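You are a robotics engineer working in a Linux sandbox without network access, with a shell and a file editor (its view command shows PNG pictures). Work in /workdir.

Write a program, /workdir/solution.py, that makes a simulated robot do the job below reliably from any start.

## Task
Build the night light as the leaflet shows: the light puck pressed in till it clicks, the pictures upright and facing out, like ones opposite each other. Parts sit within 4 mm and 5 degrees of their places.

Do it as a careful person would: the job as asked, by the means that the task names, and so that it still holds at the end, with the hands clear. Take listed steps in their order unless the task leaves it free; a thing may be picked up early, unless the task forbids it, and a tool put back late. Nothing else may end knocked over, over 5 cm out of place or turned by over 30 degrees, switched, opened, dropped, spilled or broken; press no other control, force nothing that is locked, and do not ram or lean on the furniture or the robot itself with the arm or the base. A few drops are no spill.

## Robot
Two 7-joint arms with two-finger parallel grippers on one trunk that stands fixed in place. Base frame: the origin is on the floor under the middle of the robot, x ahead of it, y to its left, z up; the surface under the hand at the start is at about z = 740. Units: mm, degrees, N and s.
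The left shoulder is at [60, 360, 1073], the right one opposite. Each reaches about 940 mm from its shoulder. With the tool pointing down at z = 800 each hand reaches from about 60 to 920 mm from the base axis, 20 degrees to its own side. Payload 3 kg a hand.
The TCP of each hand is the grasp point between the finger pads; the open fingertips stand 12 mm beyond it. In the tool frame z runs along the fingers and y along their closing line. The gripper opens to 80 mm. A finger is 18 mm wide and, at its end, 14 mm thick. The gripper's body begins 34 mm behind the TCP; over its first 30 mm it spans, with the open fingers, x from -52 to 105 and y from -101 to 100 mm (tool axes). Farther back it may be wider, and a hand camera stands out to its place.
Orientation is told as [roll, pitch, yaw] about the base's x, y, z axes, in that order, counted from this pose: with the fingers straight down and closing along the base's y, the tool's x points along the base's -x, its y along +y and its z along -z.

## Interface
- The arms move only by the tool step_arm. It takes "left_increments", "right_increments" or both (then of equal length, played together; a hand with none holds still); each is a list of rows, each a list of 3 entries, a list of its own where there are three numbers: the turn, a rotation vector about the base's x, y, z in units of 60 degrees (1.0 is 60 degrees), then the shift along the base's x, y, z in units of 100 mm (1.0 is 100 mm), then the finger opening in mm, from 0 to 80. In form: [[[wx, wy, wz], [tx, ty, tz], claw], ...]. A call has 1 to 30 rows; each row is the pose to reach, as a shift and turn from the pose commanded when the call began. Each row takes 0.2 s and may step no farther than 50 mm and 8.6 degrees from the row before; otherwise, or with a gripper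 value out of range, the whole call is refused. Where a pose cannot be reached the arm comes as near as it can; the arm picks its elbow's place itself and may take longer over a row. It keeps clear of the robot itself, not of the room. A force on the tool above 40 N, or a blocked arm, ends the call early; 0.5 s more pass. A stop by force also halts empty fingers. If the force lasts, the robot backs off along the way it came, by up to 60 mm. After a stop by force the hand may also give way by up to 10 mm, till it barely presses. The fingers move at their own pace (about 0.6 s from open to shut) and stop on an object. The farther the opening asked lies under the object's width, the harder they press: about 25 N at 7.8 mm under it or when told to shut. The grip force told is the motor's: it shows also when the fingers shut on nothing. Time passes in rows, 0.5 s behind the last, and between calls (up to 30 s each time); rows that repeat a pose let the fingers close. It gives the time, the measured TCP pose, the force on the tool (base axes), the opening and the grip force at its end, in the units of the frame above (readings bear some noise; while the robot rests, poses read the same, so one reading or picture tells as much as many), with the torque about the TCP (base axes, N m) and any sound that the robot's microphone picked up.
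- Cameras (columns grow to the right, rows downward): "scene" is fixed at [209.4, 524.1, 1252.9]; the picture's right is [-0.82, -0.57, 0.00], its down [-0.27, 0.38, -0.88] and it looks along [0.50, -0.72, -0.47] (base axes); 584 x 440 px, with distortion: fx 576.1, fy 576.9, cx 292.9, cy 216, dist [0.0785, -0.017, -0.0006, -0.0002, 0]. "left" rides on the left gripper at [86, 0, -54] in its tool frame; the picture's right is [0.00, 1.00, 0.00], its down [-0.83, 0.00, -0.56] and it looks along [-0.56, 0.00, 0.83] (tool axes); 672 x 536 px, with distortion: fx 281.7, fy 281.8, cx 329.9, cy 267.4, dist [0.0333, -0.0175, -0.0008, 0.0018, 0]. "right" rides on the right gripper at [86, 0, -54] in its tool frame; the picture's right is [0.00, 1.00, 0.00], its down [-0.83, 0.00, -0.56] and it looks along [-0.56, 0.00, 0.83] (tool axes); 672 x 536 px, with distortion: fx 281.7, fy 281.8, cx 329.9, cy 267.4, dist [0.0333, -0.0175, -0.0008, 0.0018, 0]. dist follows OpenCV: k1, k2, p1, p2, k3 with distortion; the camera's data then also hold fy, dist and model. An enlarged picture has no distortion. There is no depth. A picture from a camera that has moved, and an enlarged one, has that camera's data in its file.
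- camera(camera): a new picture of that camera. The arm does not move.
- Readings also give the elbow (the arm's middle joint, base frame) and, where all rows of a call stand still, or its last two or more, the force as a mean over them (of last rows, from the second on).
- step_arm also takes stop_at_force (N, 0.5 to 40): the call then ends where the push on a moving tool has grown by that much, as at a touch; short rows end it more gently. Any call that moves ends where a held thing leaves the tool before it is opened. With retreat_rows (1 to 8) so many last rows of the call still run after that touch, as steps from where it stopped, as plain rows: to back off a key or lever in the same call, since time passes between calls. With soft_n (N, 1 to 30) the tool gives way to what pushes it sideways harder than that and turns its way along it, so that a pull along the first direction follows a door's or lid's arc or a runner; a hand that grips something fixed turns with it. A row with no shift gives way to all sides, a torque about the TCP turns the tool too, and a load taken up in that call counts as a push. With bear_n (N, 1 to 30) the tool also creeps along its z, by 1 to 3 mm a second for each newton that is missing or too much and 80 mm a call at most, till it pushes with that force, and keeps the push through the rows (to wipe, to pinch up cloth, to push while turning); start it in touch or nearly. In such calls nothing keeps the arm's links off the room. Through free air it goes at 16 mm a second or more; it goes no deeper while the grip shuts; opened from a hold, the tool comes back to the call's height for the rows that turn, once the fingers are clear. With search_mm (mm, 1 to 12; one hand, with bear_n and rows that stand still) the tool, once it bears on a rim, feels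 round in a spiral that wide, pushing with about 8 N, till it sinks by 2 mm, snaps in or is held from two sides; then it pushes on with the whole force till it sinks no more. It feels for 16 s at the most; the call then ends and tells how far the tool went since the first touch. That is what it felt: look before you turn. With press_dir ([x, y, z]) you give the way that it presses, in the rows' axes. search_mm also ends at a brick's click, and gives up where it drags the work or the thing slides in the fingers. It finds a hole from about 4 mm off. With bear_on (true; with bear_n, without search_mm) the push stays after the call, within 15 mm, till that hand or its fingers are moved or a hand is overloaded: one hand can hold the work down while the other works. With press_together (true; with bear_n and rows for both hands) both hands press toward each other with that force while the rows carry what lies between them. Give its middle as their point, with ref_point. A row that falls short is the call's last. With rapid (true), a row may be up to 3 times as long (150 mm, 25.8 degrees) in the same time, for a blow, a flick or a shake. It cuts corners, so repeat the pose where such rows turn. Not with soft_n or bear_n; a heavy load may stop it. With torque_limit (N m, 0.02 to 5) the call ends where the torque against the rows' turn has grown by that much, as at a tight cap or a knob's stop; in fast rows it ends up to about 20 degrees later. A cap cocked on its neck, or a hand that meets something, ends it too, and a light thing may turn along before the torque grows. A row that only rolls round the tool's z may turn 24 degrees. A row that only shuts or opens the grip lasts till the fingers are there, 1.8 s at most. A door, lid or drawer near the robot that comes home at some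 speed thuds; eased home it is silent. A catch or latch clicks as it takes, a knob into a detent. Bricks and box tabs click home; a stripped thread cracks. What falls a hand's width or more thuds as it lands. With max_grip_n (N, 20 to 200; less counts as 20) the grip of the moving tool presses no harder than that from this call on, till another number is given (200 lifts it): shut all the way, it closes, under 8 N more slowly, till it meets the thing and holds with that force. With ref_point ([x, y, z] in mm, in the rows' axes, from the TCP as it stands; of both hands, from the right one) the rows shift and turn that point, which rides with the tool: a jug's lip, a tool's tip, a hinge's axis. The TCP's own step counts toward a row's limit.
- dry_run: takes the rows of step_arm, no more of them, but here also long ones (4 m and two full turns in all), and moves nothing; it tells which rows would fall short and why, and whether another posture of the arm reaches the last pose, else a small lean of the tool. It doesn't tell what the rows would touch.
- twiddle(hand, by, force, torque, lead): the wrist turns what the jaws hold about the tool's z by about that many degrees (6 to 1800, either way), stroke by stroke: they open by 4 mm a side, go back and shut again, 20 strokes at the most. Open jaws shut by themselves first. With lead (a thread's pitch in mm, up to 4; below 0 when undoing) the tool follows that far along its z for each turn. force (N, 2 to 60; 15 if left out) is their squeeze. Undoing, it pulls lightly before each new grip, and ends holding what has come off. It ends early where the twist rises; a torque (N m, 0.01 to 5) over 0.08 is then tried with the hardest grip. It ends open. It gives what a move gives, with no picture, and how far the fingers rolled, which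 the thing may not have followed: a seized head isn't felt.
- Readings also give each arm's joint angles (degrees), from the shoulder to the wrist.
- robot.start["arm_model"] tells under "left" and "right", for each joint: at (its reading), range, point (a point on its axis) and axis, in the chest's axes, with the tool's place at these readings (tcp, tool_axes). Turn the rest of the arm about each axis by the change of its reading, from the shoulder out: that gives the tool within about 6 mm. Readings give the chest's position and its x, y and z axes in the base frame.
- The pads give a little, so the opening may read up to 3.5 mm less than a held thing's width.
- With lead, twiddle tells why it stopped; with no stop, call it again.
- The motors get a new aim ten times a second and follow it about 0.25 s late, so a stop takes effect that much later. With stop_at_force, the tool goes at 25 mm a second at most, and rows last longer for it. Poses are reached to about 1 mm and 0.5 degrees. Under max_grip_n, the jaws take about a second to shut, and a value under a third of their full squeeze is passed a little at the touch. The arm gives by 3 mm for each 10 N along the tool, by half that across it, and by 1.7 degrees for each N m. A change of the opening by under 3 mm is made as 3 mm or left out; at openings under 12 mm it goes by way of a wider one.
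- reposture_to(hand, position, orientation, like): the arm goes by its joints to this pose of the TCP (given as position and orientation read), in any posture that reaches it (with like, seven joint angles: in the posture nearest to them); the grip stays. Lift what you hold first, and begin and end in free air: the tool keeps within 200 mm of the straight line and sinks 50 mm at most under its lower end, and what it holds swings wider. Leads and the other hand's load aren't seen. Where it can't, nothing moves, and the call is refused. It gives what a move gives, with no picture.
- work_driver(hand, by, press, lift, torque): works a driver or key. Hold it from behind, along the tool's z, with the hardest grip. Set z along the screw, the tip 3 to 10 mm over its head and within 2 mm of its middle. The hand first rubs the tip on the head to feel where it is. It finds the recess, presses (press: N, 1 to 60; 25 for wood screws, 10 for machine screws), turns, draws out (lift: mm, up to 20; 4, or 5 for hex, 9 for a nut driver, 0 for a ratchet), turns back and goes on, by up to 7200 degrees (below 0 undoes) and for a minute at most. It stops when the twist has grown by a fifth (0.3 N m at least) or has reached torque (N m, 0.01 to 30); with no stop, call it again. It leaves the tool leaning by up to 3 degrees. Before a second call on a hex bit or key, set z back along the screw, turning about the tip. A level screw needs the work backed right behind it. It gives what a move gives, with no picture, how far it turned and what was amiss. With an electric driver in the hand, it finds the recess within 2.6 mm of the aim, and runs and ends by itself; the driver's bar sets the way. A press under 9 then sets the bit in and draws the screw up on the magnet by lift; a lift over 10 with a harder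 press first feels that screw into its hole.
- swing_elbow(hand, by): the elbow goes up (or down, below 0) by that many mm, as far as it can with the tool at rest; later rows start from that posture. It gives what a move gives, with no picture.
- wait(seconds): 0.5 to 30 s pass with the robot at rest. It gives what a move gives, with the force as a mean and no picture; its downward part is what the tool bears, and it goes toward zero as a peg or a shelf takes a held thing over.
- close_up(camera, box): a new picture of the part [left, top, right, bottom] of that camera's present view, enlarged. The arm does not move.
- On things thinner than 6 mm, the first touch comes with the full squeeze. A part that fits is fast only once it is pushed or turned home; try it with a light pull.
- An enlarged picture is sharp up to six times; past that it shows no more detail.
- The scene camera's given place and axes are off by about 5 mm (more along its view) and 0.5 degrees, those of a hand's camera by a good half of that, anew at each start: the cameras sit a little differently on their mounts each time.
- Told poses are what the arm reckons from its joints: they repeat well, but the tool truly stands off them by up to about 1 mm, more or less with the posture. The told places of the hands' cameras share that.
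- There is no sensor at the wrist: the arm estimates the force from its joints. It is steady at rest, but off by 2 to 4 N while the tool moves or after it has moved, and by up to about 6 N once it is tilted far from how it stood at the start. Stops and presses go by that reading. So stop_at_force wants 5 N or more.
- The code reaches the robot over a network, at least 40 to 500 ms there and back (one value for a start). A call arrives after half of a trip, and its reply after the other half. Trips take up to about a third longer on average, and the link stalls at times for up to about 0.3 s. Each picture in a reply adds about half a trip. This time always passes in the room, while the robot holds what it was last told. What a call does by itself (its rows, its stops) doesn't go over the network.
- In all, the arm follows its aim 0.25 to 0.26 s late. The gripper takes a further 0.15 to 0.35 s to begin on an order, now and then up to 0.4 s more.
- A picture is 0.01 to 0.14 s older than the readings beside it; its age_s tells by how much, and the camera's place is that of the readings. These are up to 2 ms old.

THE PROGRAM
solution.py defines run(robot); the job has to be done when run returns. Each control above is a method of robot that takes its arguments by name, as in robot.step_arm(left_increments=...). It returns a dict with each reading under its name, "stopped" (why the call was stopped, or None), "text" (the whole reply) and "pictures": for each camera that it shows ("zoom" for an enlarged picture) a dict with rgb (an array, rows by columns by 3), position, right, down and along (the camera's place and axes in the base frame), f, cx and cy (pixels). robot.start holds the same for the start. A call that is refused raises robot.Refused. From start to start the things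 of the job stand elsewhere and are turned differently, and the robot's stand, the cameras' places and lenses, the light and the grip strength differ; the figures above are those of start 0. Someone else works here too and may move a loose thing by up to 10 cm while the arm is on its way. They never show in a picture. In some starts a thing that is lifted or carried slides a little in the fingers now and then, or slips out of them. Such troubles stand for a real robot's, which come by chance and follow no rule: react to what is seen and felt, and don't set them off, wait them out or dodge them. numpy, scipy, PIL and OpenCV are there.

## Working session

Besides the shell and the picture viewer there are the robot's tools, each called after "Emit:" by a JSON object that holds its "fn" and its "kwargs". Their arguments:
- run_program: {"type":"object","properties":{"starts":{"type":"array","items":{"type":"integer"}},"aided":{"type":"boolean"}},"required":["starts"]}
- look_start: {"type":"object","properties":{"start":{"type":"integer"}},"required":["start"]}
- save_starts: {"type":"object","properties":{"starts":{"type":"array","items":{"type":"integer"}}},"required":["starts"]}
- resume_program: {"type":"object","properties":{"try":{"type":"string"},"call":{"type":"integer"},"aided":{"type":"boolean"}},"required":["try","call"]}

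Start 0 reads:
clock: 0.0
left_position: [590.9, 145.4, 1056.2]
left_orientation: [0.0, 0.0, 0.0]
left_force: [0.0, 0.0, 0.0]
left_torque: [0.0, 0.0, 0.0]
left_opening: 80.0
left_grasp_force: 0.0
left_joint angles: [16.2, 5.1, 6.0, 114.4, -0.6, 60.5, 22.4]
left_elbow: [162.9, 321.0, 1379.9]
right_position: [499.9, -226.4, 1045.9]
right_orientation: [0.0, 0.0, 0.1]
right_force: [0.0, 0.0, 0.0]
right_torque: [0.0, 0.0, 0.0]
right_opening: 80.0
right_grasp_force: 0.1
right_joint angles: [9.4, -13.4, 7.2, 137.4, 2.0, 56.0, 15.2]
right_elbow: [65.1, -349.0, 1398.8]
chest position: [-0.1, -0.1, 1072.9]
chest axes: [[1.0, 0.0004, 0.0], [-0.0004, 1.0, 0.0], [0.0, 0.0, 1.0]]
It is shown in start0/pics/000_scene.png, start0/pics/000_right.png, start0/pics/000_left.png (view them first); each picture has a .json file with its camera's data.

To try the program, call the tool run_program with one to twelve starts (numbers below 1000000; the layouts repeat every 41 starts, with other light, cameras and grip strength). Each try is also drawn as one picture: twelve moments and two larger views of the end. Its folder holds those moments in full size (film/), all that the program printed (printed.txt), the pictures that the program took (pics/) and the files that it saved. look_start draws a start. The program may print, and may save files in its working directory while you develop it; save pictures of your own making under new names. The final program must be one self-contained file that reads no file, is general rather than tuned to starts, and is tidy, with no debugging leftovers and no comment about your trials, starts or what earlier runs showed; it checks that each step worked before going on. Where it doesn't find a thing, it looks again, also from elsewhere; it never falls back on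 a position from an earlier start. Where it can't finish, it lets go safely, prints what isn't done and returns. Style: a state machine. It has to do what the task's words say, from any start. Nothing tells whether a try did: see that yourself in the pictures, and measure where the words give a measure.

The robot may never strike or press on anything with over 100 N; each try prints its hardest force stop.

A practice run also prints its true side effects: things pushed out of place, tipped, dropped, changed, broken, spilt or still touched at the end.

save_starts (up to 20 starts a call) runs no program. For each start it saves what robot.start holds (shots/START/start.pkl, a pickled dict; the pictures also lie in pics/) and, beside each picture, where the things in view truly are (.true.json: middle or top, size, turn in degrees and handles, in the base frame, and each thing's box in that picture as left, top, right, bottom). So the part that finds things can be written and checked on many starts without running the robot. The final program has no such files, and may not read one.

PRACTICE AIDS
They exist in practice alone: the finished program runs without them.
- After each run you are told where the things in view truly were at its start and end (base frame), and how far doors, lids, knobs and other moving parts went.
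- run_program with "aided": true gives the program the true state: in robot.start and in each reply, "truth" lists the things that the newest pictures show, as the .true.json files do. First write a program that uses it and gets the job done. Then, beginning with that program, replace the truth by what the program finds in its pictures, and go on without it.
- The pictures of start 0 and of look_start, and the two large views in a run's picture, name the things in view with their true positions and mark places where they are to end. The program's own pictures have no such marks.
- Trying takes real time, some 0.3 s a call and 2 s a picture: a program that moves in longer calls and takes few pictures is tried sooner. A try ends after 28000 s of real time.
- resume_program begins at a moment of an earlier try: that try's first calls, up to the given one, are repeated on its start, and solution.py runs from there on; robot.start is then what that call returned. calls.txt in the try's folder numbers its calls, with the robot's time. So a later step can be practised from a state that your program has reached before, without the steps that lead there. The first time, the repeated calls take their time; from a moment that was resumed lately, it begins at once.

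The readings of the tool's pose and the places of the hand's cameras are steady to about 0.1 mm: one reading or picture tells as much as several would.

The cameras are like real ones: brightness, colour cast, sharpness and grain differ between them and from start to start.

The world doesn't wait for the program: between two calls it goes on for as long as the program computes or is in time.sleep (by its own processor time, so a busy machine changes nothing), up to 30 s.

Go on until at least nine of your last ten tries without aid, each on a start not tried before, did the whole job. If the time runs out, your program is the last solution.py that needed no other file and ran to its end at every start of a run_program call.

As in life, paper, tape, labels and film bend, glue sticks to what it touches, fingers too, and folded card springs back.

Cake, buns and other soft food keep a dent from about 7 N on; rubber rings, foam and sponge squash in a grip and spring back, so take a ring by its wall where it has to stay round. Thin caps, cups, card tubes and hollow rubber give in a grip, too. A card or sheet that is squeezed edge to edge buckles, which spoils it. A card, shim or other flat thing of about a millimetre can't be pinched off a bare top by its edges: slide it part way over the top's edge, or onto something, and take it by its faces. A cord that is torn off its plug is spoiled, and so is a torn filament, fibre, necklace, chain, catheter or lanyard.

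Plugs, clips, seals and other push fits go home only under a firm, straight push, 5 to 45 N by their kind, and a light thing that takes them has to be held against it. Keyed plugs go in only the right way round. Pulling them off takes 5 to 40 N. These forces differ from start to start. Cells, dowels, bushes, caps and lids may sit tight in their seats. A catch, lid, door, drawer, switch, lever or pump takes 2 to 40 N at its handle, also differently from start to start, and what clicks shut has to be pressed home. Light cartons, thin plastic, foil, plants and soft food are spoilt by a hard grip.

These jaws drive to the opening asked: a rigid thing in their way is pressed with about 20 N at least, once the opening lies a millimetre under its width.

```bash
cd /workdir; ls -laR . | head -50; cat start0/pics/*.json; nproc; free -g; python3 -V; pip list 2>/dev/null | head -80
```

```text
.:
total 16
drwxr-xr-x  4 agent agent 4096 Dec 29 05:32 .
drwxr-xr-x 22 root  root  4096 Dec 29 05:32 ..
drwxr-xr-x  2 agent agent 4096 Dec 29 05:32 pics
drwxr-xr-x  3 agent agent 4096 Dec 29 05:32 start0

./pics:
total 8
drwxr-xr-x 2 agent agent 4096 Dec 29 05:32 .
drwxr-xr-x 4 agent agent 4096 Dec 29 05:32 ..

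./start0:
total 12
drwxr-xr-x 3 agent agent 4096 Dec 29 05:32 .
drwxr-xr-x 4 agent agent 4096 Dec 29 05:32 ..
drwxr-xr-x 2 agent agent 4096 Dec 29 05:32 pics

./start0/pics:
total 1308
drwxr-xr-x 2 agent agent   4096 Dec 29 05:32 .
drwxr-xr-x 3 agent agent   4096 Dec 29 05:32 ..
-rw-r--r-- 1 agent agent    273 Jan  1  1970 000_left.json
-rw-r--r-- 1 agent agent 419268 Jan  1  1970 000_left.png
-rw-r--r-- 1 agent agent    273 Jan  1  1970 000_right.json
-rw-r--r-- 1 agent agent 508647 Jan  1  1970 000_right.png
-rw-r--r-- 1 agent agent    276 Jan  1  1970 000_scene.json
-rw-r--r-- 1 agent agent 383831 Jan  1  1970 000_scene.png
{"position": [504.2, 146.5, 1109.9], "right": [-0.0014, 1.0, -0.0016], "down": [0.8267, 0.002, 0.5627], "along": [0.5627, -0.0006, -0.8267], "f": 281.7, "cx": 329.9, "cy": 267.4, "fy": 281.8, "dist": [0.0333, -0.0175, -0.0008, 0.0018, 0], "model": "radial", "age_s": 0.041}{"position": [413.5, -227.4, 1098.8], "right": [-0.0029, 1.0, -0.0016], "down": [0.8268, 0.0033, 0.5624], "along": [0.5624, 0.0003, -0.8268], "f": 281.7, "cx": 329.9, "cy": 267.4, "fy": 281.8, "dist": [0.0333, -0.0175, -0.0008, 0.0018, 0], "model": "radial", "age_s": 0.04}{"position": [209.4, 524.1, 1252.9], "right": [-0.8206, -0.5715, 0.0], "down": [-0.2679, 0.3847, -0.8833], "along": [0.5048, -0.7249, -0.4687], "f": 576.1, "cx": 292.9, "cy": 216.0, "fy": 576.9, "dist": [0.0785, -0.017, -0.0006, -0.0002, 0], "model": "radial", "age_s": 0.033}2
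               total        used        free      shared  buff/cache   available
Mem:               3           0           3           0           0           3
Swap:              0           0           0
Python 3.13.15
```

View /workdir/start0/pics/000_scene.png

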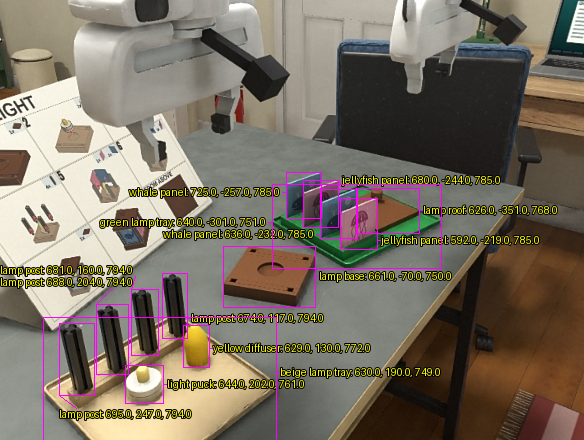

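View /workdir/start0/pics/000_left.png

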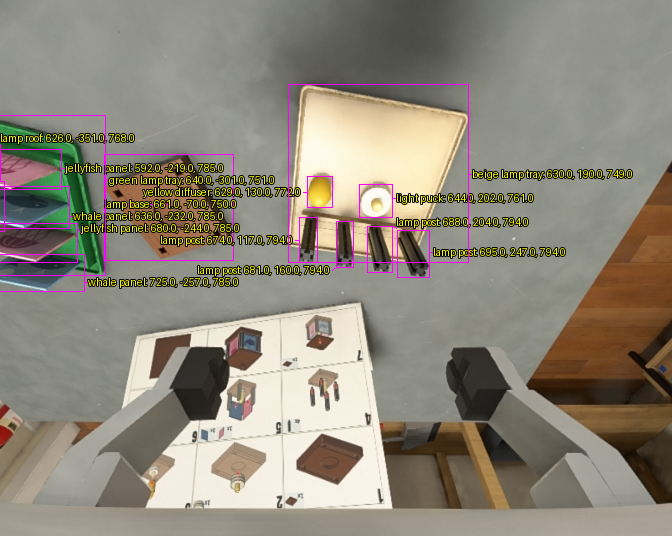

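View /workdir/start0/pics/000_right.png

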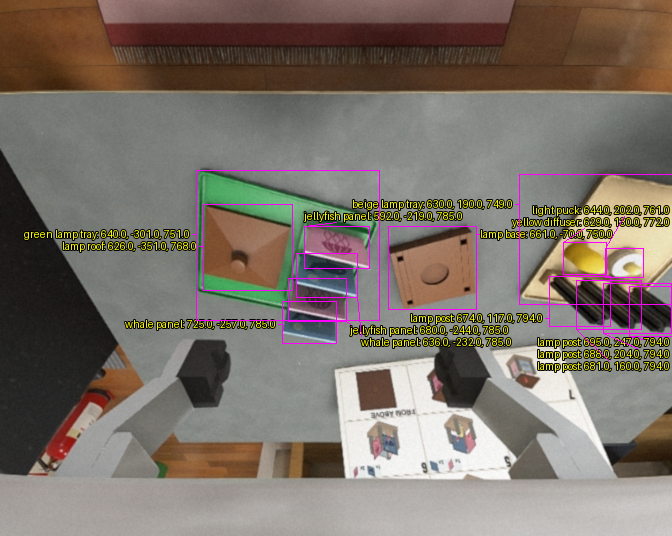

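Emit:
{"fn": "save_starts", "kwargs": {"starts": [0,1,2,3,4,5,6,7,8,9,10,11,12,13,14,15,16,17,18,19]}}

```text
shots/0: start.pkl, pics/000_scene.true.json, pics/000_right.true.json, pics/000_left.true.json
shots/1: start.pkl, pics/000_scene.true.json, pics/000_right.true.json, pics/000_left.true.json
shots/2: start.pkl, pics/000_scene.true.json, pics/000_right.true.json, pics/000_left.true.json
shots/3: start.pkl, pics/000_scene.true.json, pics/000_right.true.json, pics/000_left.true.json
shots/4: start.pkl, pics/000_scene.true.json, pics/000_right.true.json, pics/000_left.true.json
shots/5: start.pkl, pics/000_scene.true.json, pics/000_right.true.json, pics/000_left.true.json
shots/6: start.pkl, pics/000_scene.true.json, pics/000_right.true.json, pics/000_left.true.json
shots/7: start.pkl, pics/000_scene.true.json, pics/000_right.true.json, pics/000_left.true.json
shots/8: start.pkl, pics/000_scene.true.json, pics/000_right.true.json, pics/000_left.true.json
shots/9: start.pkl, pics/000_scene.true.json, pics/000_right.true.json, pics/000_left.true.json
shots/10: start.pkl, pics/000_scene.true.json, pics/000_right.true.json, pics/000_left.true.json
shots/11: start.pkl, pics/000_scene.true.json, pics/000_right.true.json, pics/000_left.true.json
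shots/12: start.pkl, pics/000_scene.true.json, pics/000_right.true.json, pics/000_left.true.json
shots/13: start.pkl, pics/000_scene.true.json, pics/000_right.true.json, pics/000_left.true.json
shots/14: start.pkl, pics/000_scene.true.json, pics/000_right.true.json, pics/000_left.true.json
shots/15: start.pkl, pics/000_scene.true.json, pics/000_right.true.json, pics/000_left.true.json
shots/16: start.pkl, pics/000_scene.true.json, pics/000_right.true.json, pics/000_left.true.json
shots/17: start.pkl, pics/000_scene.true.json, pics/000_right.true.json, pics/000_left.true.json
shots/18: start.pkl, pics/000_scene.true.json, pics/000_right.true.json, pics/000_left.true.json
shots/19: start.pkl, pics/000_scene.true.json, pics/000_right.true.json, pics/000_left.true.json
```

Emit:
{"fn": "look_start", "kwargs": {"start": 1}}

```text
clock: 0.0
left_position: [625.5, 210.8, 986.4]
left_orientation: [0.0, 0.0, 0.1]
left_force: [0.0, 0.0, 0.0]
left_torque: [0.0, 0.0, 0.0]
left_opening: 80.1
left_grasp_force: 0.0
left_joint angles: [10.7, 11.6, 4.3, 116.6, -1.1, 51.8, 15.6]
left_elbow: [200.1, 327.1, 1365.8]
right_position: [503.6, -215.9, 1042.1]
right_orientation: [0.0, 0.0, 0.0]
right_force: [0.0, 0.0, 0.0]
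right_torque: [0.0, 0.0, 0.0]
right_opening: 80.1
right_grasp_force: 0.0
right_joint angles: [10.9, -12.0, 6.9, 136.5, 1.7, 55.5, 16.7]
right_elbow: [71.9, -348.2, 1399.1]
chest position: [0.1, 0.1, 1072.9]
chest axes: [[1.0, 0.0004, 0.0], [-0.0004, 1.0, 0.0], [0.0, 0.0, 1.0]]
pictures: runs/002_start1/pics/000_scene.png, runs/002_start1/pics/000_right.png, runs/002_start1/pics/000_left.png
```

```bash
cd /workdir; ls shots/0/pics; cat shots/0/pics/000_scene.true.json; echo; python3 -c "
import pickle
d=pickle.load(open('shots/0/start.pkl','rb'))
for k,v in d.items():
    if k!='pictures': print(k, v)
print({k:{a:(b if a!='rgb' else b.shape) for a,b in v.items()} for k,v in d['pictures'].items()})
"; python3 -c "import cv2, numpy, scipy, PIL; print(cv2.__version__, numpy.__version__, scipy.__version__, PIL.__version__)"; python3 -c "import matplotlib" ; python3 -c "import sklearn"; python3 -c "import torch"; which gcc g++
```

```text
000_left.json
000_left.png
000_left.true.json
000_right.json
000_right.png
000_right.true.json
000_scene.json
000_scene.png
000_scene.true.json
{"time_s": 0.0, "things": [{"name": "lamp base", "centre": [661.0, -70.0, 750.0], "size": [112.0, 112.0, 20.0], "yaw": -162.0, "tilt": 0, "foot_top_z": [740.0, 760.0], "box": [223, 246, 315, 307]}, {"name": "yellow diffuser", "centre": [629.0, 130.0, 772.0], "size": [30.0, 30.0, 56.0], "yaw": -28.0, "tilt": 0, "foot_top_z": [744.0, 800.0], "box": [183, 325, 209, 367]}, {"name": "lamp post", "centre": [695.0, 247.0, 794.0], "size": [16.0, 16.0, 98.0], "yaw": -99.0, "tilt": 0, "foot_top_z": [745.0, 843.0], "box": [59, 323, 94, 395]}, {"name": "lamp post", "centre": [688.0, 204.0, 794.0], "size": [16.0, 16.0, 98.0], "yaw": -99.0, "tilt": 0, "foot_top_z": [745.0, 843.0], "box": [96, 304, 128, 374]}, {"name":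 "lamp post", "centre": [681.0, 160.0, 794.0], "size": [16.0, 16.0, 98.0], "yaw": -99.0, "tilt": 0, "foot_top_z": [745.0, 843.0], "box": [131, 289, 158, 355]}, {"name": "lamp post", "centre": [674.0, 117.0, 794.0], "size": [16.0, 16.0, 98.0], "yaw": -99.0, "tilt": 0, "foot_top_z": [745.0, 843.0], "box": [162, 273, 187, 338]}, {"name": "whale panel", "centre": [725.0, -257.0, 785.0], "size": [78.0, 3.0, 83.0], "yaw": -106.0, "tilt": 0, "foot_top_z": [744.0, 827.0], "box": [286, 172, 321, 218]}, {"name": "jellyfish panel", "centre": [680.0, -244.0, 785.0], "size": [78.0, 3.0, 83.0], "yaw": -106.0, "tilt": 0, "foot_top_z": [744.0, 827.0], "box": [303, 180, 338, 227]}, {"name": "jellyfish panel", "centre": [592.0, -219.0, 785.0], "size": [78.0, 3.0, 83.0], "yaw": -106.0, "tilt": 0, "foot_top_z": [744.0, 827.0], "box": [340, 198, 377, 249]}, {"name": "whale panel", "centre": [636.0, -232.0, 785.0], "size": [78.0, 3.0, 83.0], "yaw": -106.0, "tilt": 0, "foot_top_z": [744.0, 827.0], "box": [320, 189, 357, 238]}, {"name": "lamp roof", "centre": [626.0, -351.0, 768.0], "size": [113.0, 113.0, 49.0], "yaw": -106.0, "tilt": 0, "foot_top_z": [744.0, 793.0], "box": [356, 188, 419, 233]}, {"name": "light puck", "centre": [644.0, 202.0, 761.0], "size": [40.0, 40.0, 34.0], "yaw": -10.0, "tilt": 0, "foot_top_z": [744.0, 778.0], "box": [125, 365, 163, 403]}, {"name": "beige lamp tray", "centre": [630.0, 190.0, 749.0], "size": [190.0, 200.0, 18.0], "yaw": -99.0, "tilt": 0, "foot_top_z": [740.0, 758.0], "box": [43, 317, 276, 445]}, {"name": "green lamp tray", "centre": [640.0, -301.0, 751.0], "size": [240.0, 200.0, 22.0], "yaw": -106.0, "tilt": 0, "foot_top_z": [740.0, 762.0], "box": [272, 184, 441, 268]}]}
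stopped None
text clock: 0.0
left_position: [590.9, 145.4, 1056.2]
left_orientation: [0.0, 0.0, 0.0]
left_force: [0.0, 0.0, 0.0]
left_torque: [0.0, 0.0, 0.0]
left_opening: 80.0
left_grasp_force: 0.0
left_joint angles: [16.2, 5.1, 6.0, 114.4, -0.6, 60.5, 22.4]
left_elbow: [162.9, 321.0, 1379.9]
right_position: [499.9, -226.4, 1045.9]
right_orientation: [0.0, 0.0, 0.1]
right_force: [0.0, 0.0, 0.0]
right_torque: [0.0, 0.0, 0.0]
right_opening: 80.0
right_grasp_force: 0.1
right_joint angles: [9.4, -13.4, 7.2, 137.4, 2.0, 56.0, 15.2]
right_elbow: [65.1, -349.0, 1398.8]
chest position: [-0.1, -0.1, 1072.9]
chest axes: [[1.0, 0.0004, 0.0], [-0.0004, 1.0, 0.0], [0.0, 0.0, 1.0]]
clock 0.0
left_position [590.9, 145.4, 1056.2]
left_orientation [0.0, 0.0, 0.0]
left_force [0.0, 0.0, 0.0]
left_torque [0.0, 0.0, 0.0]
left_opening 80.0
left_grasp_force 0.0
left_joint angles [16.2, 5.1, 6.0, 114.4, -0.6, 60.5, 22.4]
left_elbow [162.9, 321.0, 1379.9]
right_position [499.9, -226.4, 1045.9]
right_orientation [0.0, 0.0, 0.1]
right_force [0.0, 0.0, 0.0]
right_torque [0.0, 0.0, 0.0]
right_opening 80.0
right_grasp_force 0.1
right_joint angles [9.4, -13.4, 7.2, 137.4, 2.0, 56.0, 15.2]
right_elbow [65.1, -349.0, 1398.8]
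chest position [-0.1, -0.1, 1072.9]
chest axes [[1.0, 0.0004, 0.0], [-0.0004, 1.0, 0.0], [0.0, 0.0, 1.0]]
arm_model {'left': {'at': [16.2, 5.08, 5.99, 114.45, -0.6, 60.52, 22.44], 'range': [[-164.0, 164.0], [-99.0, 99.0], [-164.0, 164.0], [6.0, 174.0], [-164.0, 164.0], [-33.0, 179.0], [-209.0, 119.0]], 'point': [[60.0, 360.0, 0.0], [60.0, 360.0, 0.0], [86.9, 352.2, 314.8], [163.0, 321.1, 307.5], [509.7, 178.7, 190.2], [509.7, 178.7, 190.2], [591.0, 145.1, 83.1]], 'axis': [[0.0, 0.0, -1.0], [0.279, 0.9603, 0.0], [-0.0851, 0.0247, -0.9961], [0.3772, 0.9261, -0.0092], [-0.8043, 0.3325, 0.4925], [0.382, 0.9242, -0.0001], [0.0004, -0.0001, 1.0]], 'slides': [False, False, False, False, False, False, False], 'tcp': [590.9, 145.1, -16.9], 'tool_axes': [[-1.0, 0.0003, 0.0004], [0.0003, 1.0, 0.0001], [-0.0004, 0.0001, -1.0]]}, 'right': {'at': [9.39, -13.43, 7.24, 137.38, 2.02, 56.0, 15.21], 'range': [[-164.0, 164.0], [-99.0, 99.0], [-164.0, 164.0], [6.0, 174.0], [-164.0, 164.0], [-33.0, 179.0], [-209.0, 119.0]], 'point': [[60.0, -360.0, 0.0], [60.0, -360.0, 0.0], [-12.4, -372.0, 307.4], [64.4, -348.7, 326.4], [415.1, -249.8, 179.8], [415.1, -249.8, 179.8], [499.9, -226.6, 72.8]], 'axis': [[0.0, 0.0, 1.0], [-0.1631, 0.9866, 0.0], [-0.2292, -0.0379, 0.9726], [-0.2827, 0.9588, -0.0293], [0.7994, 0.2186, -0.5596], [-0.2639, 0.9646, -0.0001], [-0.0005, -0.0002, -1.0]], 'slides': [False, False, False, False, False, False, False], 'tcp': [499.9, -226.6, -27.2], 'tool_axes': [[-1.0, -0.0015, 0.0005], [-0.0015, 1.0, -0.0002], [-0.0005, -0.0002, -1.0]]}}
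{'scene': {'position': array([ 209.4,  524.1, 1252.9]), 'right': array([-0.8206, -0.5715,  0.    ]), 'down': array([-0.2679,  0.3847, -0.8833]), 'along': array([ 0.5048, -0.7249, -0.4687]), 'f': 576.1, 'cx': 292.9, 'cy': 216.0, 'fy': 576.9, 'dist': array([ 0.0785, -0.017 , -0.0006, -0.0002,  0.    ]), 'model': 'radial', 'age_s': 0.033, 'rgb': (440, 584, 3)}, 'right': {'position': array([ 413.5, -227.4, 1098.8]), 'right': array([-0.0029,  1.    , -0.0016]), 'down': array([0.8268, 0.0033, 0.5624]), 'along': array([ 5.624e-01,  3.000e-04, -8.268e-01]), 'f': 281.7, 'cx': 329.9, 'cy': 267.4, 'fy': 281.8, 'dist': array([ 0.0333, -0.0175, -0.0008,  0.0018,  0.    ]), 'model': 'radial', 'age_s': 0.04, 'rgb': (536, 672, 3)}, 'left': {'position': array([ 504.2,  146.5, 1109.9]), 'right': array([-0.0014,  1.    , -0.0016]), 'down': array([0.8267, 0.002 , 0.5627]), 'along': array([ 5.627e-01, -6.000e-04, -8.267e-01]), 'f': 281.7, 'cx': 329.9, 'cy': 267.4, 'fy': 281.8, 'dist': array([ 0.0333, -0.0175, -0.0008,  0.0018,  0.    ]), 'model': 'radial', 'age_s': 0.041, 'rgb': (536, 672, 3)}}
4.12.0 2.3.5 1.16.1 12.3.0Traceback (most recent call last):
  File "<string>", line 1, in <module>
    import matplotlib
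ModuleNotFoundError: No module named 'matplotlib'
Traceback (most recent call last):
  File "<string>", line 1, in <module>
    import sklearn
ModuleNotFoundError: No module named 'sklearn'
Traceback (most recent call last):
  File "<string>", line 1, in <module>
    import torch
ModuleNotFoundError: No module named 'torch'
which: no gcc in (/usr/local/sbin:/usr/local/bin:/usr/sbin:/usr/bin:/sbin:/bin)
which: no g++ in (/usr/local/sbin:/usr/local/bin:/usr/sbin:/usr/bin:/sbin:/bin)
```

```bash
cd /workdir; python3 -c "
from PIL import Image
W=Image.new('RGB',(584*3,440*3))
for i in range(9):
    W.paste(Image.open(f'shots/{i}/pics/000_scene.png'),(584*(i%3),440*(i//3)))
W.save('pics/m1.png')
"
```

```text
(no output)
```

View /workdir/pics/m1.png

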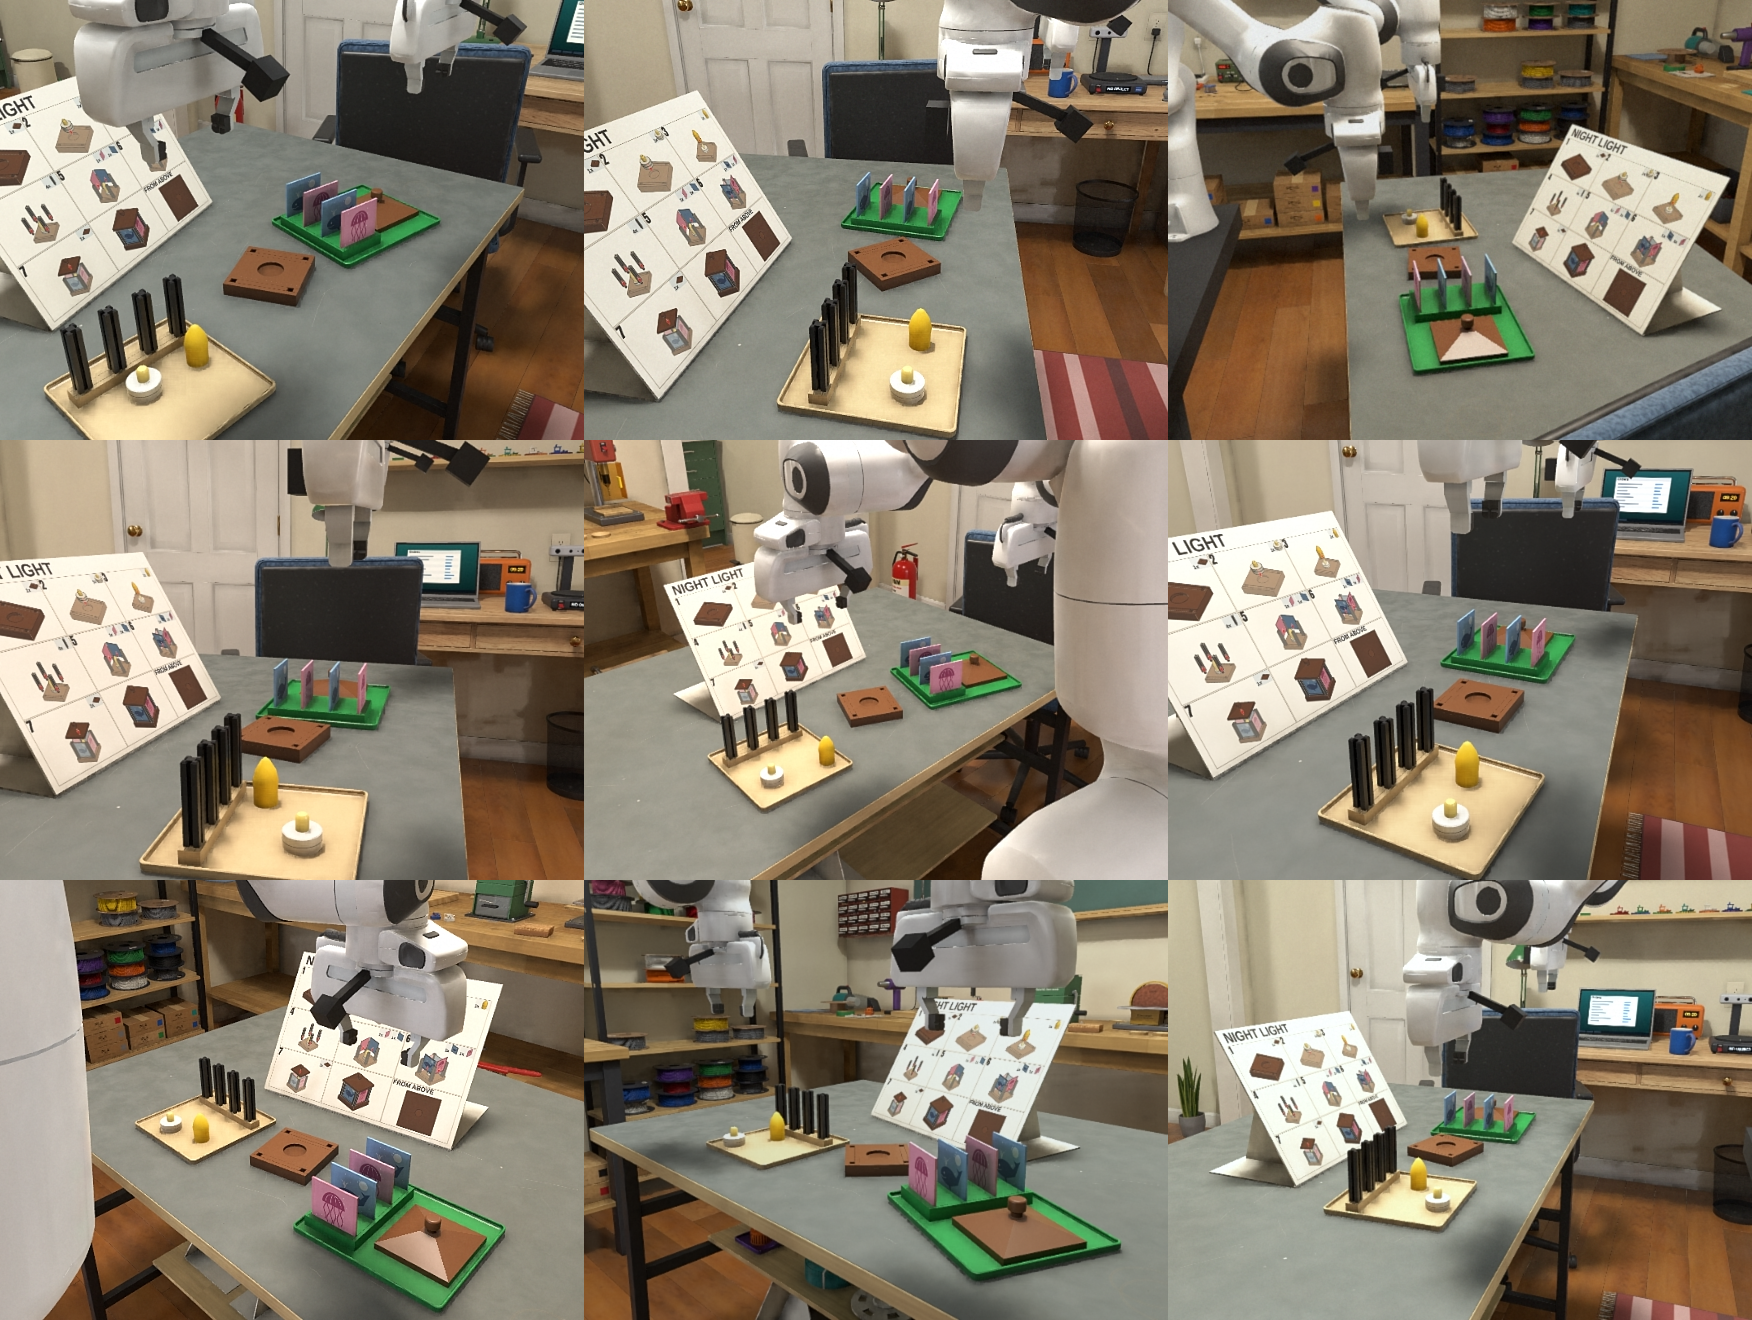

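```bash
cd /workdir; python3 -c "
import json,glob,pickle
for i in range(20):
    T={}
    for c in ['scene','left','right']:
        for t in json.load(open(f'shots/{i}/pics/000_{c}.true.json'))['things']:
            T[(t['name'],tuple(t['centre']))]=t
    d=pickle.load(open(f'shots/{i}/start.pkl','rb'))
    print(i,d['left_position'],d['right_position'],d['left_orientation'],d['right_orientation'],{k:(v['rgb'].shape,v['f']) for k,v in d['pictures'].items()})
    for k in sorted(T): t=T[k]; print('    ',t['name'],t['centre'],t['size'],t['yaw'],t['tilt'])
" > truth.txt; grep -v '^ ' truth.txt; grep base truth.txt; grep 'beige' truth.txt; grep 'green' truth.txt; grep -v -e base -e tray -e post -e panel -e '^[0-9]' truth.txt | sort | cut -c1-90
```

```text
0 [590.9, 145.4, 1056.2] [499.9, -226.4, 1045.9] [0.0, 0.0, 0.0] [0.0, 0.0, 0.1] {'scene': ((440, 584, 3), 576.1), 'right': ((536, 672, 3), 281.7), 'left': ((536, 672, 3), 281.7)}
1 [625.5, 210.8, 986.4] [503.6, -215.9, 1042.1] [0.0, 0.0, 0.1] [0.0, 0.0, 0.0] {'scene': ((440, 584, 3), 550.2), 'right': ((536, 672, 3), 281.7), 'left': ((536, 672, 3), 281.7)}
2 [632.9, 244.4, 1026.0] [470.8, -208.4, 992.7] [0.0, 0.0, 0.0] [0.0, 0.1, 0.1] {'scene': ((440, 584, 3), 591.6), 'right': ((536, 672, 3), 281.7), 'left': ((536, 672, 3), 281.7)}
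3 [545.7, 305.4, 1035.1] [600.1, -286.6, 1091.5] [0.0, 0.0, 0.0] [0.0, 0.0, 0.0] {'scene': ((440, 584, 3), 591.6), 'right': ((536, 672, 3), 281.7), 'left': ((536, 672, 3), 281.7)}
4 [640.1, 192.7, 1059.0] [573.1, -279.2, 1021.0] [0.1, -0.1, 0.0] [0.0, 0.0, 0.1] {'scene': ((440, 584, 3), 591.6), 'right': ((536, 672, 3), 281.7), 'left': ((536, 672, 3), 281.7)}
5 [624.0, 208.4, 1069.1] [610.6, -315.0, 1010.2] [0.0, 0.0, 0.0] [0.0, 0.0, 0.1] {'scene': ((440, 584, 3), 562.6), 'right': ((536, 672, 3), 281.7), 'left': ((536, 672, 3), 281.7)}
6 [343.6, 669.5, 995.6] [603.8, -137.5, 1039.9] [0.0, 0.0, 0.0] [0.0, 0.0, 0.1] {'scene': ((440, 584, 3), 591.6), 'right': ((536, 672, 3), 281.7), 'left': ((536, 672, 3), 281.7)}
7 [617.3, 212.2, 1001.1] [574.2, -324.9, 1009.0] [-0.1, -0.1, 0.1] [0.1, -0.1, 0.2] {'scene': ((440, 584, 3), 551.1), 'right': ((536, 672, 3), 281.7), 'left': ((536, 672, 3), 281.7)}
8 [635.7, 247.8, 994.9] [606.1, -280.6, 1073.2] [0.0, -0.1, 0.2] [0.0, 0.1, 0.0] {'scene': ((440, 584, 3), 591.6), 'right': ((536, 672, 3), 281.7), 'left': ((536, 672, 3), 281.7)}
9 [645.0, 167.9, 984.7] [531.8, -273.2, 1061.6] [0.0, 0.0, 0.0] [0.0, 0.0, 0.1] {'scene': ((440, 584, 3), 591.6), 'right': ((536, 672, 3), 281.7), 'left': ((536, 672, 3), 281.7)}
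10 [517.1, 161.1, 984.0] [560.9, -359.1, 998.0] [0.0, 0.0, 0.1] [0.0, 0.0, 0.0] {'scene': ((440, 584, 3), 560.8), 'right': ((536, 672, 3), 281.7), 'left': ((536, 672, 3), 281.7)}
11 [528.9, 195.0, 1051.7] [588.1, -302.5, 1083.4] [0.0, 0.1, 0.1] [0.0, 0.0, 0.1] {'scene': ((440, 584, 3), 591.6), 'right': ((536, 672, 3), 281.7), 'left': ((536, 672, 3), 281.7)}
12 [585.4, 40.1, 1070.6] [564.4, -368.2, 1065.2] [0.0, 0.0, 0.1] [0.0, 0.1, 0.1] {'scene': ((440, 584, 3), 591.6), 'right': ((536, 672, 3), 281.7), 'left': ((536, 672, 3), 281.7)}
13 [675.2, 136.2, 1018.7] [479.3, -345.0, 1007.6] [0.0, -0.1, 0.0] [0.1, 0.1, 0.1] {'scene': ((440, 584, 3), 530.0), 'right': ((536, 672, 3), 281.7), 'left': ((536, 672, 3), 281.7)}
14 [524.1, 190.1, 1009.7] [571.5, -321.8, 1001.7] [0.0, 0.1, 0.0] [0.0, 0.0, 0.0] {'scene': ((440, 584, 3), 591.6), 'right': ((536, 672, 3), 281.7), 'left': ((536, 672, 3), 281.7)}
15 [515.9, 166.4, 1025.2] [511.9, -321.0, 1011.3] [0.1, 0.0, 0.1] [-0.1, 0.1, 0.1] {'scene': ((440, 584, 3), 591.6), 'right': ((536, 672, 3), 281.7), 'left': ((536, 672, 3), 281.7)}
16 [516.7, 126.7, 1042.9] [498.8, -320.5, 1017.4] [0.1, 0.0, 0.0] [0.0, 0.0, 0.0] {'scene': ((440, 584, 3), 566.7), 'right': ((536, 672, 3), 281.7), 'left': ((536, 672, 3), 281.7)}
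17 [608.4, 205.0, 1042.4] [511.0, -211.2, 991.3] [0.0, 0.0, 0.0] [0.0, 0.0, 0.1] {'scene': ((440, 584, 3), 580.0), 'right': ((536, 672, 3), 281.7), 'left': ((536, 672, 3), 281.7)}
18 [480.6, 66.0, 1021.1] [396.0, -341.9, 990.9] [0.0, 0.0, 0.0] [0.0, 0.0, 0.2] {'scene': ((440, 584, 3), 536.8), 'right': ((536, 672, 3), 281.7), 'left': ((536, 672, 3), 281.7)}
19 [674.1, 142.3, 1033.9] [286.0, -714.2, 996.1] [0.0, 0.0, 0.0] [0.0, 0.0, 0.0] {'scene': ((440, 584, 3), 591.6), 'right': ((536, 672, 3), 281.7), 'left': ((536, 672, 3), 281.7)}
     lamp base [661.0, -70.0, 750.0] [112.0, 112.0, 20.0] -162.0 0
     lamp base [741.0, -25.0, 750.0] [112.0, 112.0, 20.0] -140.0 0
     lamp base [621.0, 22.0, 750.0] [112.0, 112.0, 20.0] 173.0 0
     lamp base [683.0, 28.0, 750.0] [112.0, 112.0, 20.0] -102.0 0
     lamp base [755.0, -13.0, 750.0] [112.0, 112.0, 20.0] -25.0 0
     lamp base [687.0, 0.0, 750.0] [112.0, 112.0, 20.0] -95.0 0
     lamp base [669.0, 76.0, 750.0] [112.0, 112.0, 20.0] -78.0 0
     lamp base [736.0, -30.0, 750.0] [112.0, 112.0, 20.0] 47.0 0
     lamp base [758.0, -59.0, 750.0] [112.0, 112.0, 20.0] -15.0 0
     lamp base [730.0, -82.0, 750.0] [112.0, 112.0, 20.0] -144.0 0
     lamp base [841.0, -80.0, 750.0] [112.0, 112.0, 20.0] -70.0 0
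     lamp base [730.0, -28.0, 750.0] [112.0, 112.0, 20.0] -164.0 0
     lamp base [680.0, -168.0, 750.0] [112.0, 112.0, 20.0] 160.0 0
     lamp base [724.0, -115.0, 750.0] [112.0, 112.0, 20.0] 171.0 0
     lamp base [646.0, -35.0, 750.0] [112.0, 112.0, 20.0] 127.0 0
     lamp base [726.0, -31.0, 750.0] [112.0, 112.0, 20.0] 142.0 0
     lamp base [683.0, -32.0, 750.0] [112.0, 112.0, 20.0] -146.0 0
     lamp base [628.0, 9.0, 750.0] [112.0, 112.0, 20.0] -135.0 0
     lamp base [702.0, -125.0, 750.0] [112.0, 112.0, 20.0] -88.0 0
     lamp base [706.0, -153.0, 750.0] [112.0, 112.0, 20.0] -85.0 0
     beige lamp tray [630.0, 190.0, 749.0] [190.0, 200.0, 18.0] -99.0 0
     beige lamp tray [722.0, 230.0, 749.0] [190.0, 200.0, 18.0] -93.0 0
     beige lamp tray [639.0, 228.0, 749.0] [190.0, 200.0, 18.0] -86.0 0
     beige lamp tray [633.0, 277.0, 749.0] [190.0, 200.0, 18.0] -87.0 0
     beige lamp tray [729.0, 235.0, 749.0] [190.0, 200.0, 18.0] -93.0 0
     beige lamp tray [662.0, 233.0, 749.0] [190.0, 200.0, 18.0] -99.0 0
     beige lamp tray [681.0, 180.0, 749.0] [190.0, 200.0, 18.0] -90.0 0
     beige lamp tray [740.0, 181.0, 749.0] [190.0, 200.0, 18.0] -89.0 0
     beige lamp tray [720.0, 121.0, 749.0] [190.0, 200.0, 18.0] -88.0 0
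     beige lamp tray [707.0, 137.0, 749.0] [190.0, 200.0, 18.0] -94.0 0
     beige lamp tray [731.0, 180.0, 749.0] [190.0, 200.0, 18.0] -90.0 0
     beige lamp tray [624.0, 74.0, 749.0] [190.0, 200.0, 18.0] -83.0 0
     beige lamp tray [631.0, 130.0, 749.0] [190.0, 200.0, 18.0] -90.0 0
     beige lamp tray [618.0, 186.0, 749.0] [190.0, 200.0, 18.0] -96.0 0
     beige lamp tray [631.0, 180.0, 749.0] [190.0, 200.0, 18.0] -90.0 0
     beige lamp tray [681.0, 180.0, 749.0] [190.0, 200.0, 18.0] -90.0 0
     beige lamp tray [631.0, 230.0, 749.0] [190.0, 200.0, 18.0] -90.0 0
     beige lamp tray [608.0, 94.0, 749.0] [190.0, 200.0, 18.0] -103.0 0
     beige lamp tray [630.0, 71.0, 749.0] [190.0, 200.0, 18.0] -83.0 0
     green lamp tray [640.0, -301.0, 751.0] [240.0, 200.0, 22.0] -106.0 0
     green lamp tray [749.0, -264.0, 751.0] [240.0, 200.0, 22.0] -97.0 0
     green lamp tray [631.0, -215.0, 751.0] [240.0, 200.0, 22.0] -90.0 0
     green lamp tray [651.0, -179.0, 751.0] [240.0, 200.0, 22.0] -91.0 0
     green lamp tray [718.0, -248.0, 751.0] [240.0, 200.0, 22.0] -108.0 0
     green lamp tray [697.0, -249.0, 751.0] [240.0, 200.0, 22.0] -93.0 0
     green lamp tray [644.0, -163.0, 751.0] [240.0, 200.0, 22.0] -85.0 0
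     green lamp tray [682.0, -292.0, 751.0] [240.0, 200.0, 22.0] -114.0 0
     green lamp tray [741.0, -282.0, 751.0] [240.0, 200.0, 22.0] -88.0 0
     green lamp tray [756.0, -345.0, 751.0] [240.0, 200.0, 22.0] -76.0 0
     green lamp tray [739.0, -325.0, 751.0] [240.0, 200.0, 22.0] -86.0 0
     green lamp tray [722.0, -291.0, 751.0] [240.0, 200.0, 22.0] -102.0 0
     green lamp tray [635.0, -397.0, 751.0] [240.0, 200.0, 22.0] -89.0 0
     green lamp tray [622.0, -350.0, 751.0] [240.0, 200.0, 22.0] -106.0 0
     green lamp tray [645.0, -290.0, 751.0] [240.0, 200.0, 22.0] -88.0 0
     green lamp tray [617.0, -273.0, 751.0] [240.0, 200.0, 22.0] -107.0 0
     green lamp tray [687.0, -316.0, 751.0] [240.0, 200.0, 22.0] -93.0 0
     green lamp tray [650.0, -242.0, 751.0] [240.0, 200.0, 22.0] -78.0 0
     green lamp tray [659.0, -400.0, 751.0] [240.0, 200.0, 22.0] -78.0 0
     lamp roof [602.0, -323.0, 768.0] [113.0, 113.0, 49.0] -107.0 0
     lamp roof [608.0, -400.0, 768.0] [113.0, 113.0, 49.0] -106.0 0
     lamp roof [623.0, -453.0, 768.0] [113.0, 113.0, 49.0] -96.0 0
     lamp roof [626.0, -351.0, 768.0] [113.0, 113.0, 49.0] -106.0 0
     lamp roof [631.0, -267.0, 768.0] [113.0, 113.0, 49.0] -90.0 0
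     lamp roof [636.0, -449.0, 768.0] [113.0, 113.0, 49.0] -89.0 0
     lamp roof [647.0, -342.0, 768.0] [113.0, 113.0, 49.0] -88.0 0
     lamp roof [648.0, -215.0, 768.0] [113.0, 113.0, 49.0] -85.0 0
     lamp roof [651.0, -231.0, 768.0] [113.0, 113.0, 49.0] -91.0 0
     lamp roof [661.0, -292.0, 768.0] [113.0, 113.0, 49.0] -78.0 0
     lamp roof [661.0, -340.0, 768.0] [113.0, 113.0, 49.0] -114.0 0
     lamp roof [670.0, -451.0, 768.0] [113.0, 113.0, 49.0] -78.0 0
     lamp roof [685.0, -368.0, 768.0] [113.0, 113.0, 49.0] -93.0 0
     lamp roof [695.0, -301.0, 768.0] [113.0, 113.0, 49.0] -93.0 0
     lamp roof [701.0, -298.0, 768.0] [113.0, 113.0, 49.0] -108.0 0
     lamp roof [710.0, -342.0, 768.0] [113.0, 113.0, 49.0] -102.0 0
     lamp roof [742.0, -377.0, 768.0] [113.0, 113.0, 49.0] -86.0 0
     lamp roof [743.0, -316.0, 768.0] [113.0, 113.0, 49.0] -97.0 0
     lamp roof [743.0, -334.0, 768.0] [113.0, 113.0, 49.0] -88.0 0
     lamp roof [769.0, -396.0, 768.0] [113.0, 113.0, 49.0] -76.0 0
     light puck [568.0, 123.0, 761.0] [40.0, 40.0, 34.0] 6.0 0
     light puck [574.0, 312.0, 761.0] [40.0, 40.0, 34.0] -43.0 0
     light puck [579.0, 109.0, 761.0] [40.0, 40.0, 34.0] -83.0 0
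     light puck [582.0, 230.0, 761.0] [40.0, 40.0, 34.0] -96.0 0
     light puck [585.0, 106.0, 761.0] [40.0, 40.0, 34.0] -83.0 0
     light puck [588.0, 303.0, 761.0] [40.0, 40.0, 34.0] -155.0 0
     light puck [591.0, 220.0, 761.0] [40.0, 40.0, 34.0] -90.0 0
     light puck [591.0, 270.0, 761.0] [40.0, 40.0, 34.0] -90.0 0
     light puck [596.0, 265.0, 761.0] [40.0, 40.0, 34.0] -86.0 0
     light puck [621.0, 237.0, 761.0] [40.0, 40.0, 34.0] 69.0 0
     light puck [629.0, 279.0, 761.0] [40.0, 40.0, 34.0] -99.0 0
     light puck [641.0, 120.0, 761.0] [40.0, 40.0, 34.0] -174.0 0
     light puck [644.0, 202.0, 761.0] [40.0, 40.0, 34.0] -10.0 0
     light puck [670.0, 179.0, 761.0] [40.0, 40.0, 34.0] -94.0 0
     light puck [673.0, 200.0, 761.0] [40.0, 40.0, 34.0] 84.0 0
     light puck [682.0, 169.0, 761.0] [40.0, 40.0, 34.0] -149.0 0
     light puck [684.0, 272.0, 761.0] [40.0, 40.0, 34.0] -93.0 0
     light puck [691.0, 220.0, 761.0] [40.0, 40.0, 34.0] -90.0 0
     light puck [691.0, 276.0, 761.0] [40.0, 40.0, 34.0] -93.0 0
     light puck [693.0, 109.0, 761.0] [40.0, 40.0, 34.0] 171.0 0
     night light leaflet [1026.0, -9.0, 873.0] [420.0, 193.0, 265.0] -84.0 0
     night light leaflet [931.0, 37.0, 873.0] [420.0, 193.0, 265.0] -78.0 0
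     night light leaflet [943.0, -83.0, 873.0] [420.0, 193.0, 265.0] -96.0 0
     night light leaflet [958.0, -118.0, 873.0] [420.0, 193.0, 265.0] -81.0 0
     yellow diffuser [573.0, 98.0, 772.0] [30.0, 30.0, 56.0] 16.0 0
     yellow diffuser [574.0, 209.0, 772.0] [30.0, 30.0, 56.0] 10.0 0
     yellow diffuser [582.0, 27.0, 772.0] [30.0, 30.0, 56.0] -7.0 0
     yellow diffuser [589.0, 177.0, 772.0] [30.0, 30.0, 56.0] 172.0 0
     yellow diffuser [591.0, 240.0, 772.0] [30.0, 30.0, 56.0] -90.0 0
     yellow diffuser [596.0, 26.0, 772.0] [30.0, 30.0, 56.0] -83.0 0
     yellow diffuser [612.0, 159.0, 772.0] [30.0, 30.0, 56.0] -143.0 0
     yellow diffuser [614.0, 158.0, 772.0] [30.0, 30.0, 56.0] -109.0 0
     yellow diffuser [616.0, 178.0, 772.0] [30.0, 30.0, 56.0] -148.0 0
     yellow diffuser [628.0, 40.0, 772.0] [30.0, 30.0, 56.0] -19.0 0
     yellow diffuser [629.0, 130.0, 772.0] [30.0, 30.0, 56.0] -28.0 0
     yellow diffuser [640.0, 191.0, 772.0] [30.0, 30.0, 56.0] 95.0 0
     yellow diffuser [649.0, 223.0, 772.0] [30.0, 30.0, 56.0] -161.0 0
     yellow diffuser [669.0, 172.0, 772.0] [30.0, 30.0, 56.0] -6.0 0
     yellow diffuser [675.0, 64.0, 772.0] [30.0, 30.0, 56.0] 161.0 0
     yellow diffuser [676.0, 155.0, 772.0] [30.0, 30.0, 56.0] -24.0 0
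     yellow diffuser [678.0, 180.0, 772.0] [30.0, 30.0, 56.0] 11.0 0
     yellow diffuser [698.0, 208.0, 772.0] [30.0, 30.0, 56.0] 92.0 0
     yellow diffuser [707.0, 80.0, 772.0] [30.0, 30.0, 56.0] 48.0 0
     yellow diffuser [734.0, 136.0, 772.0] [30.0, 30.0, 56.0] -103.0 0
```

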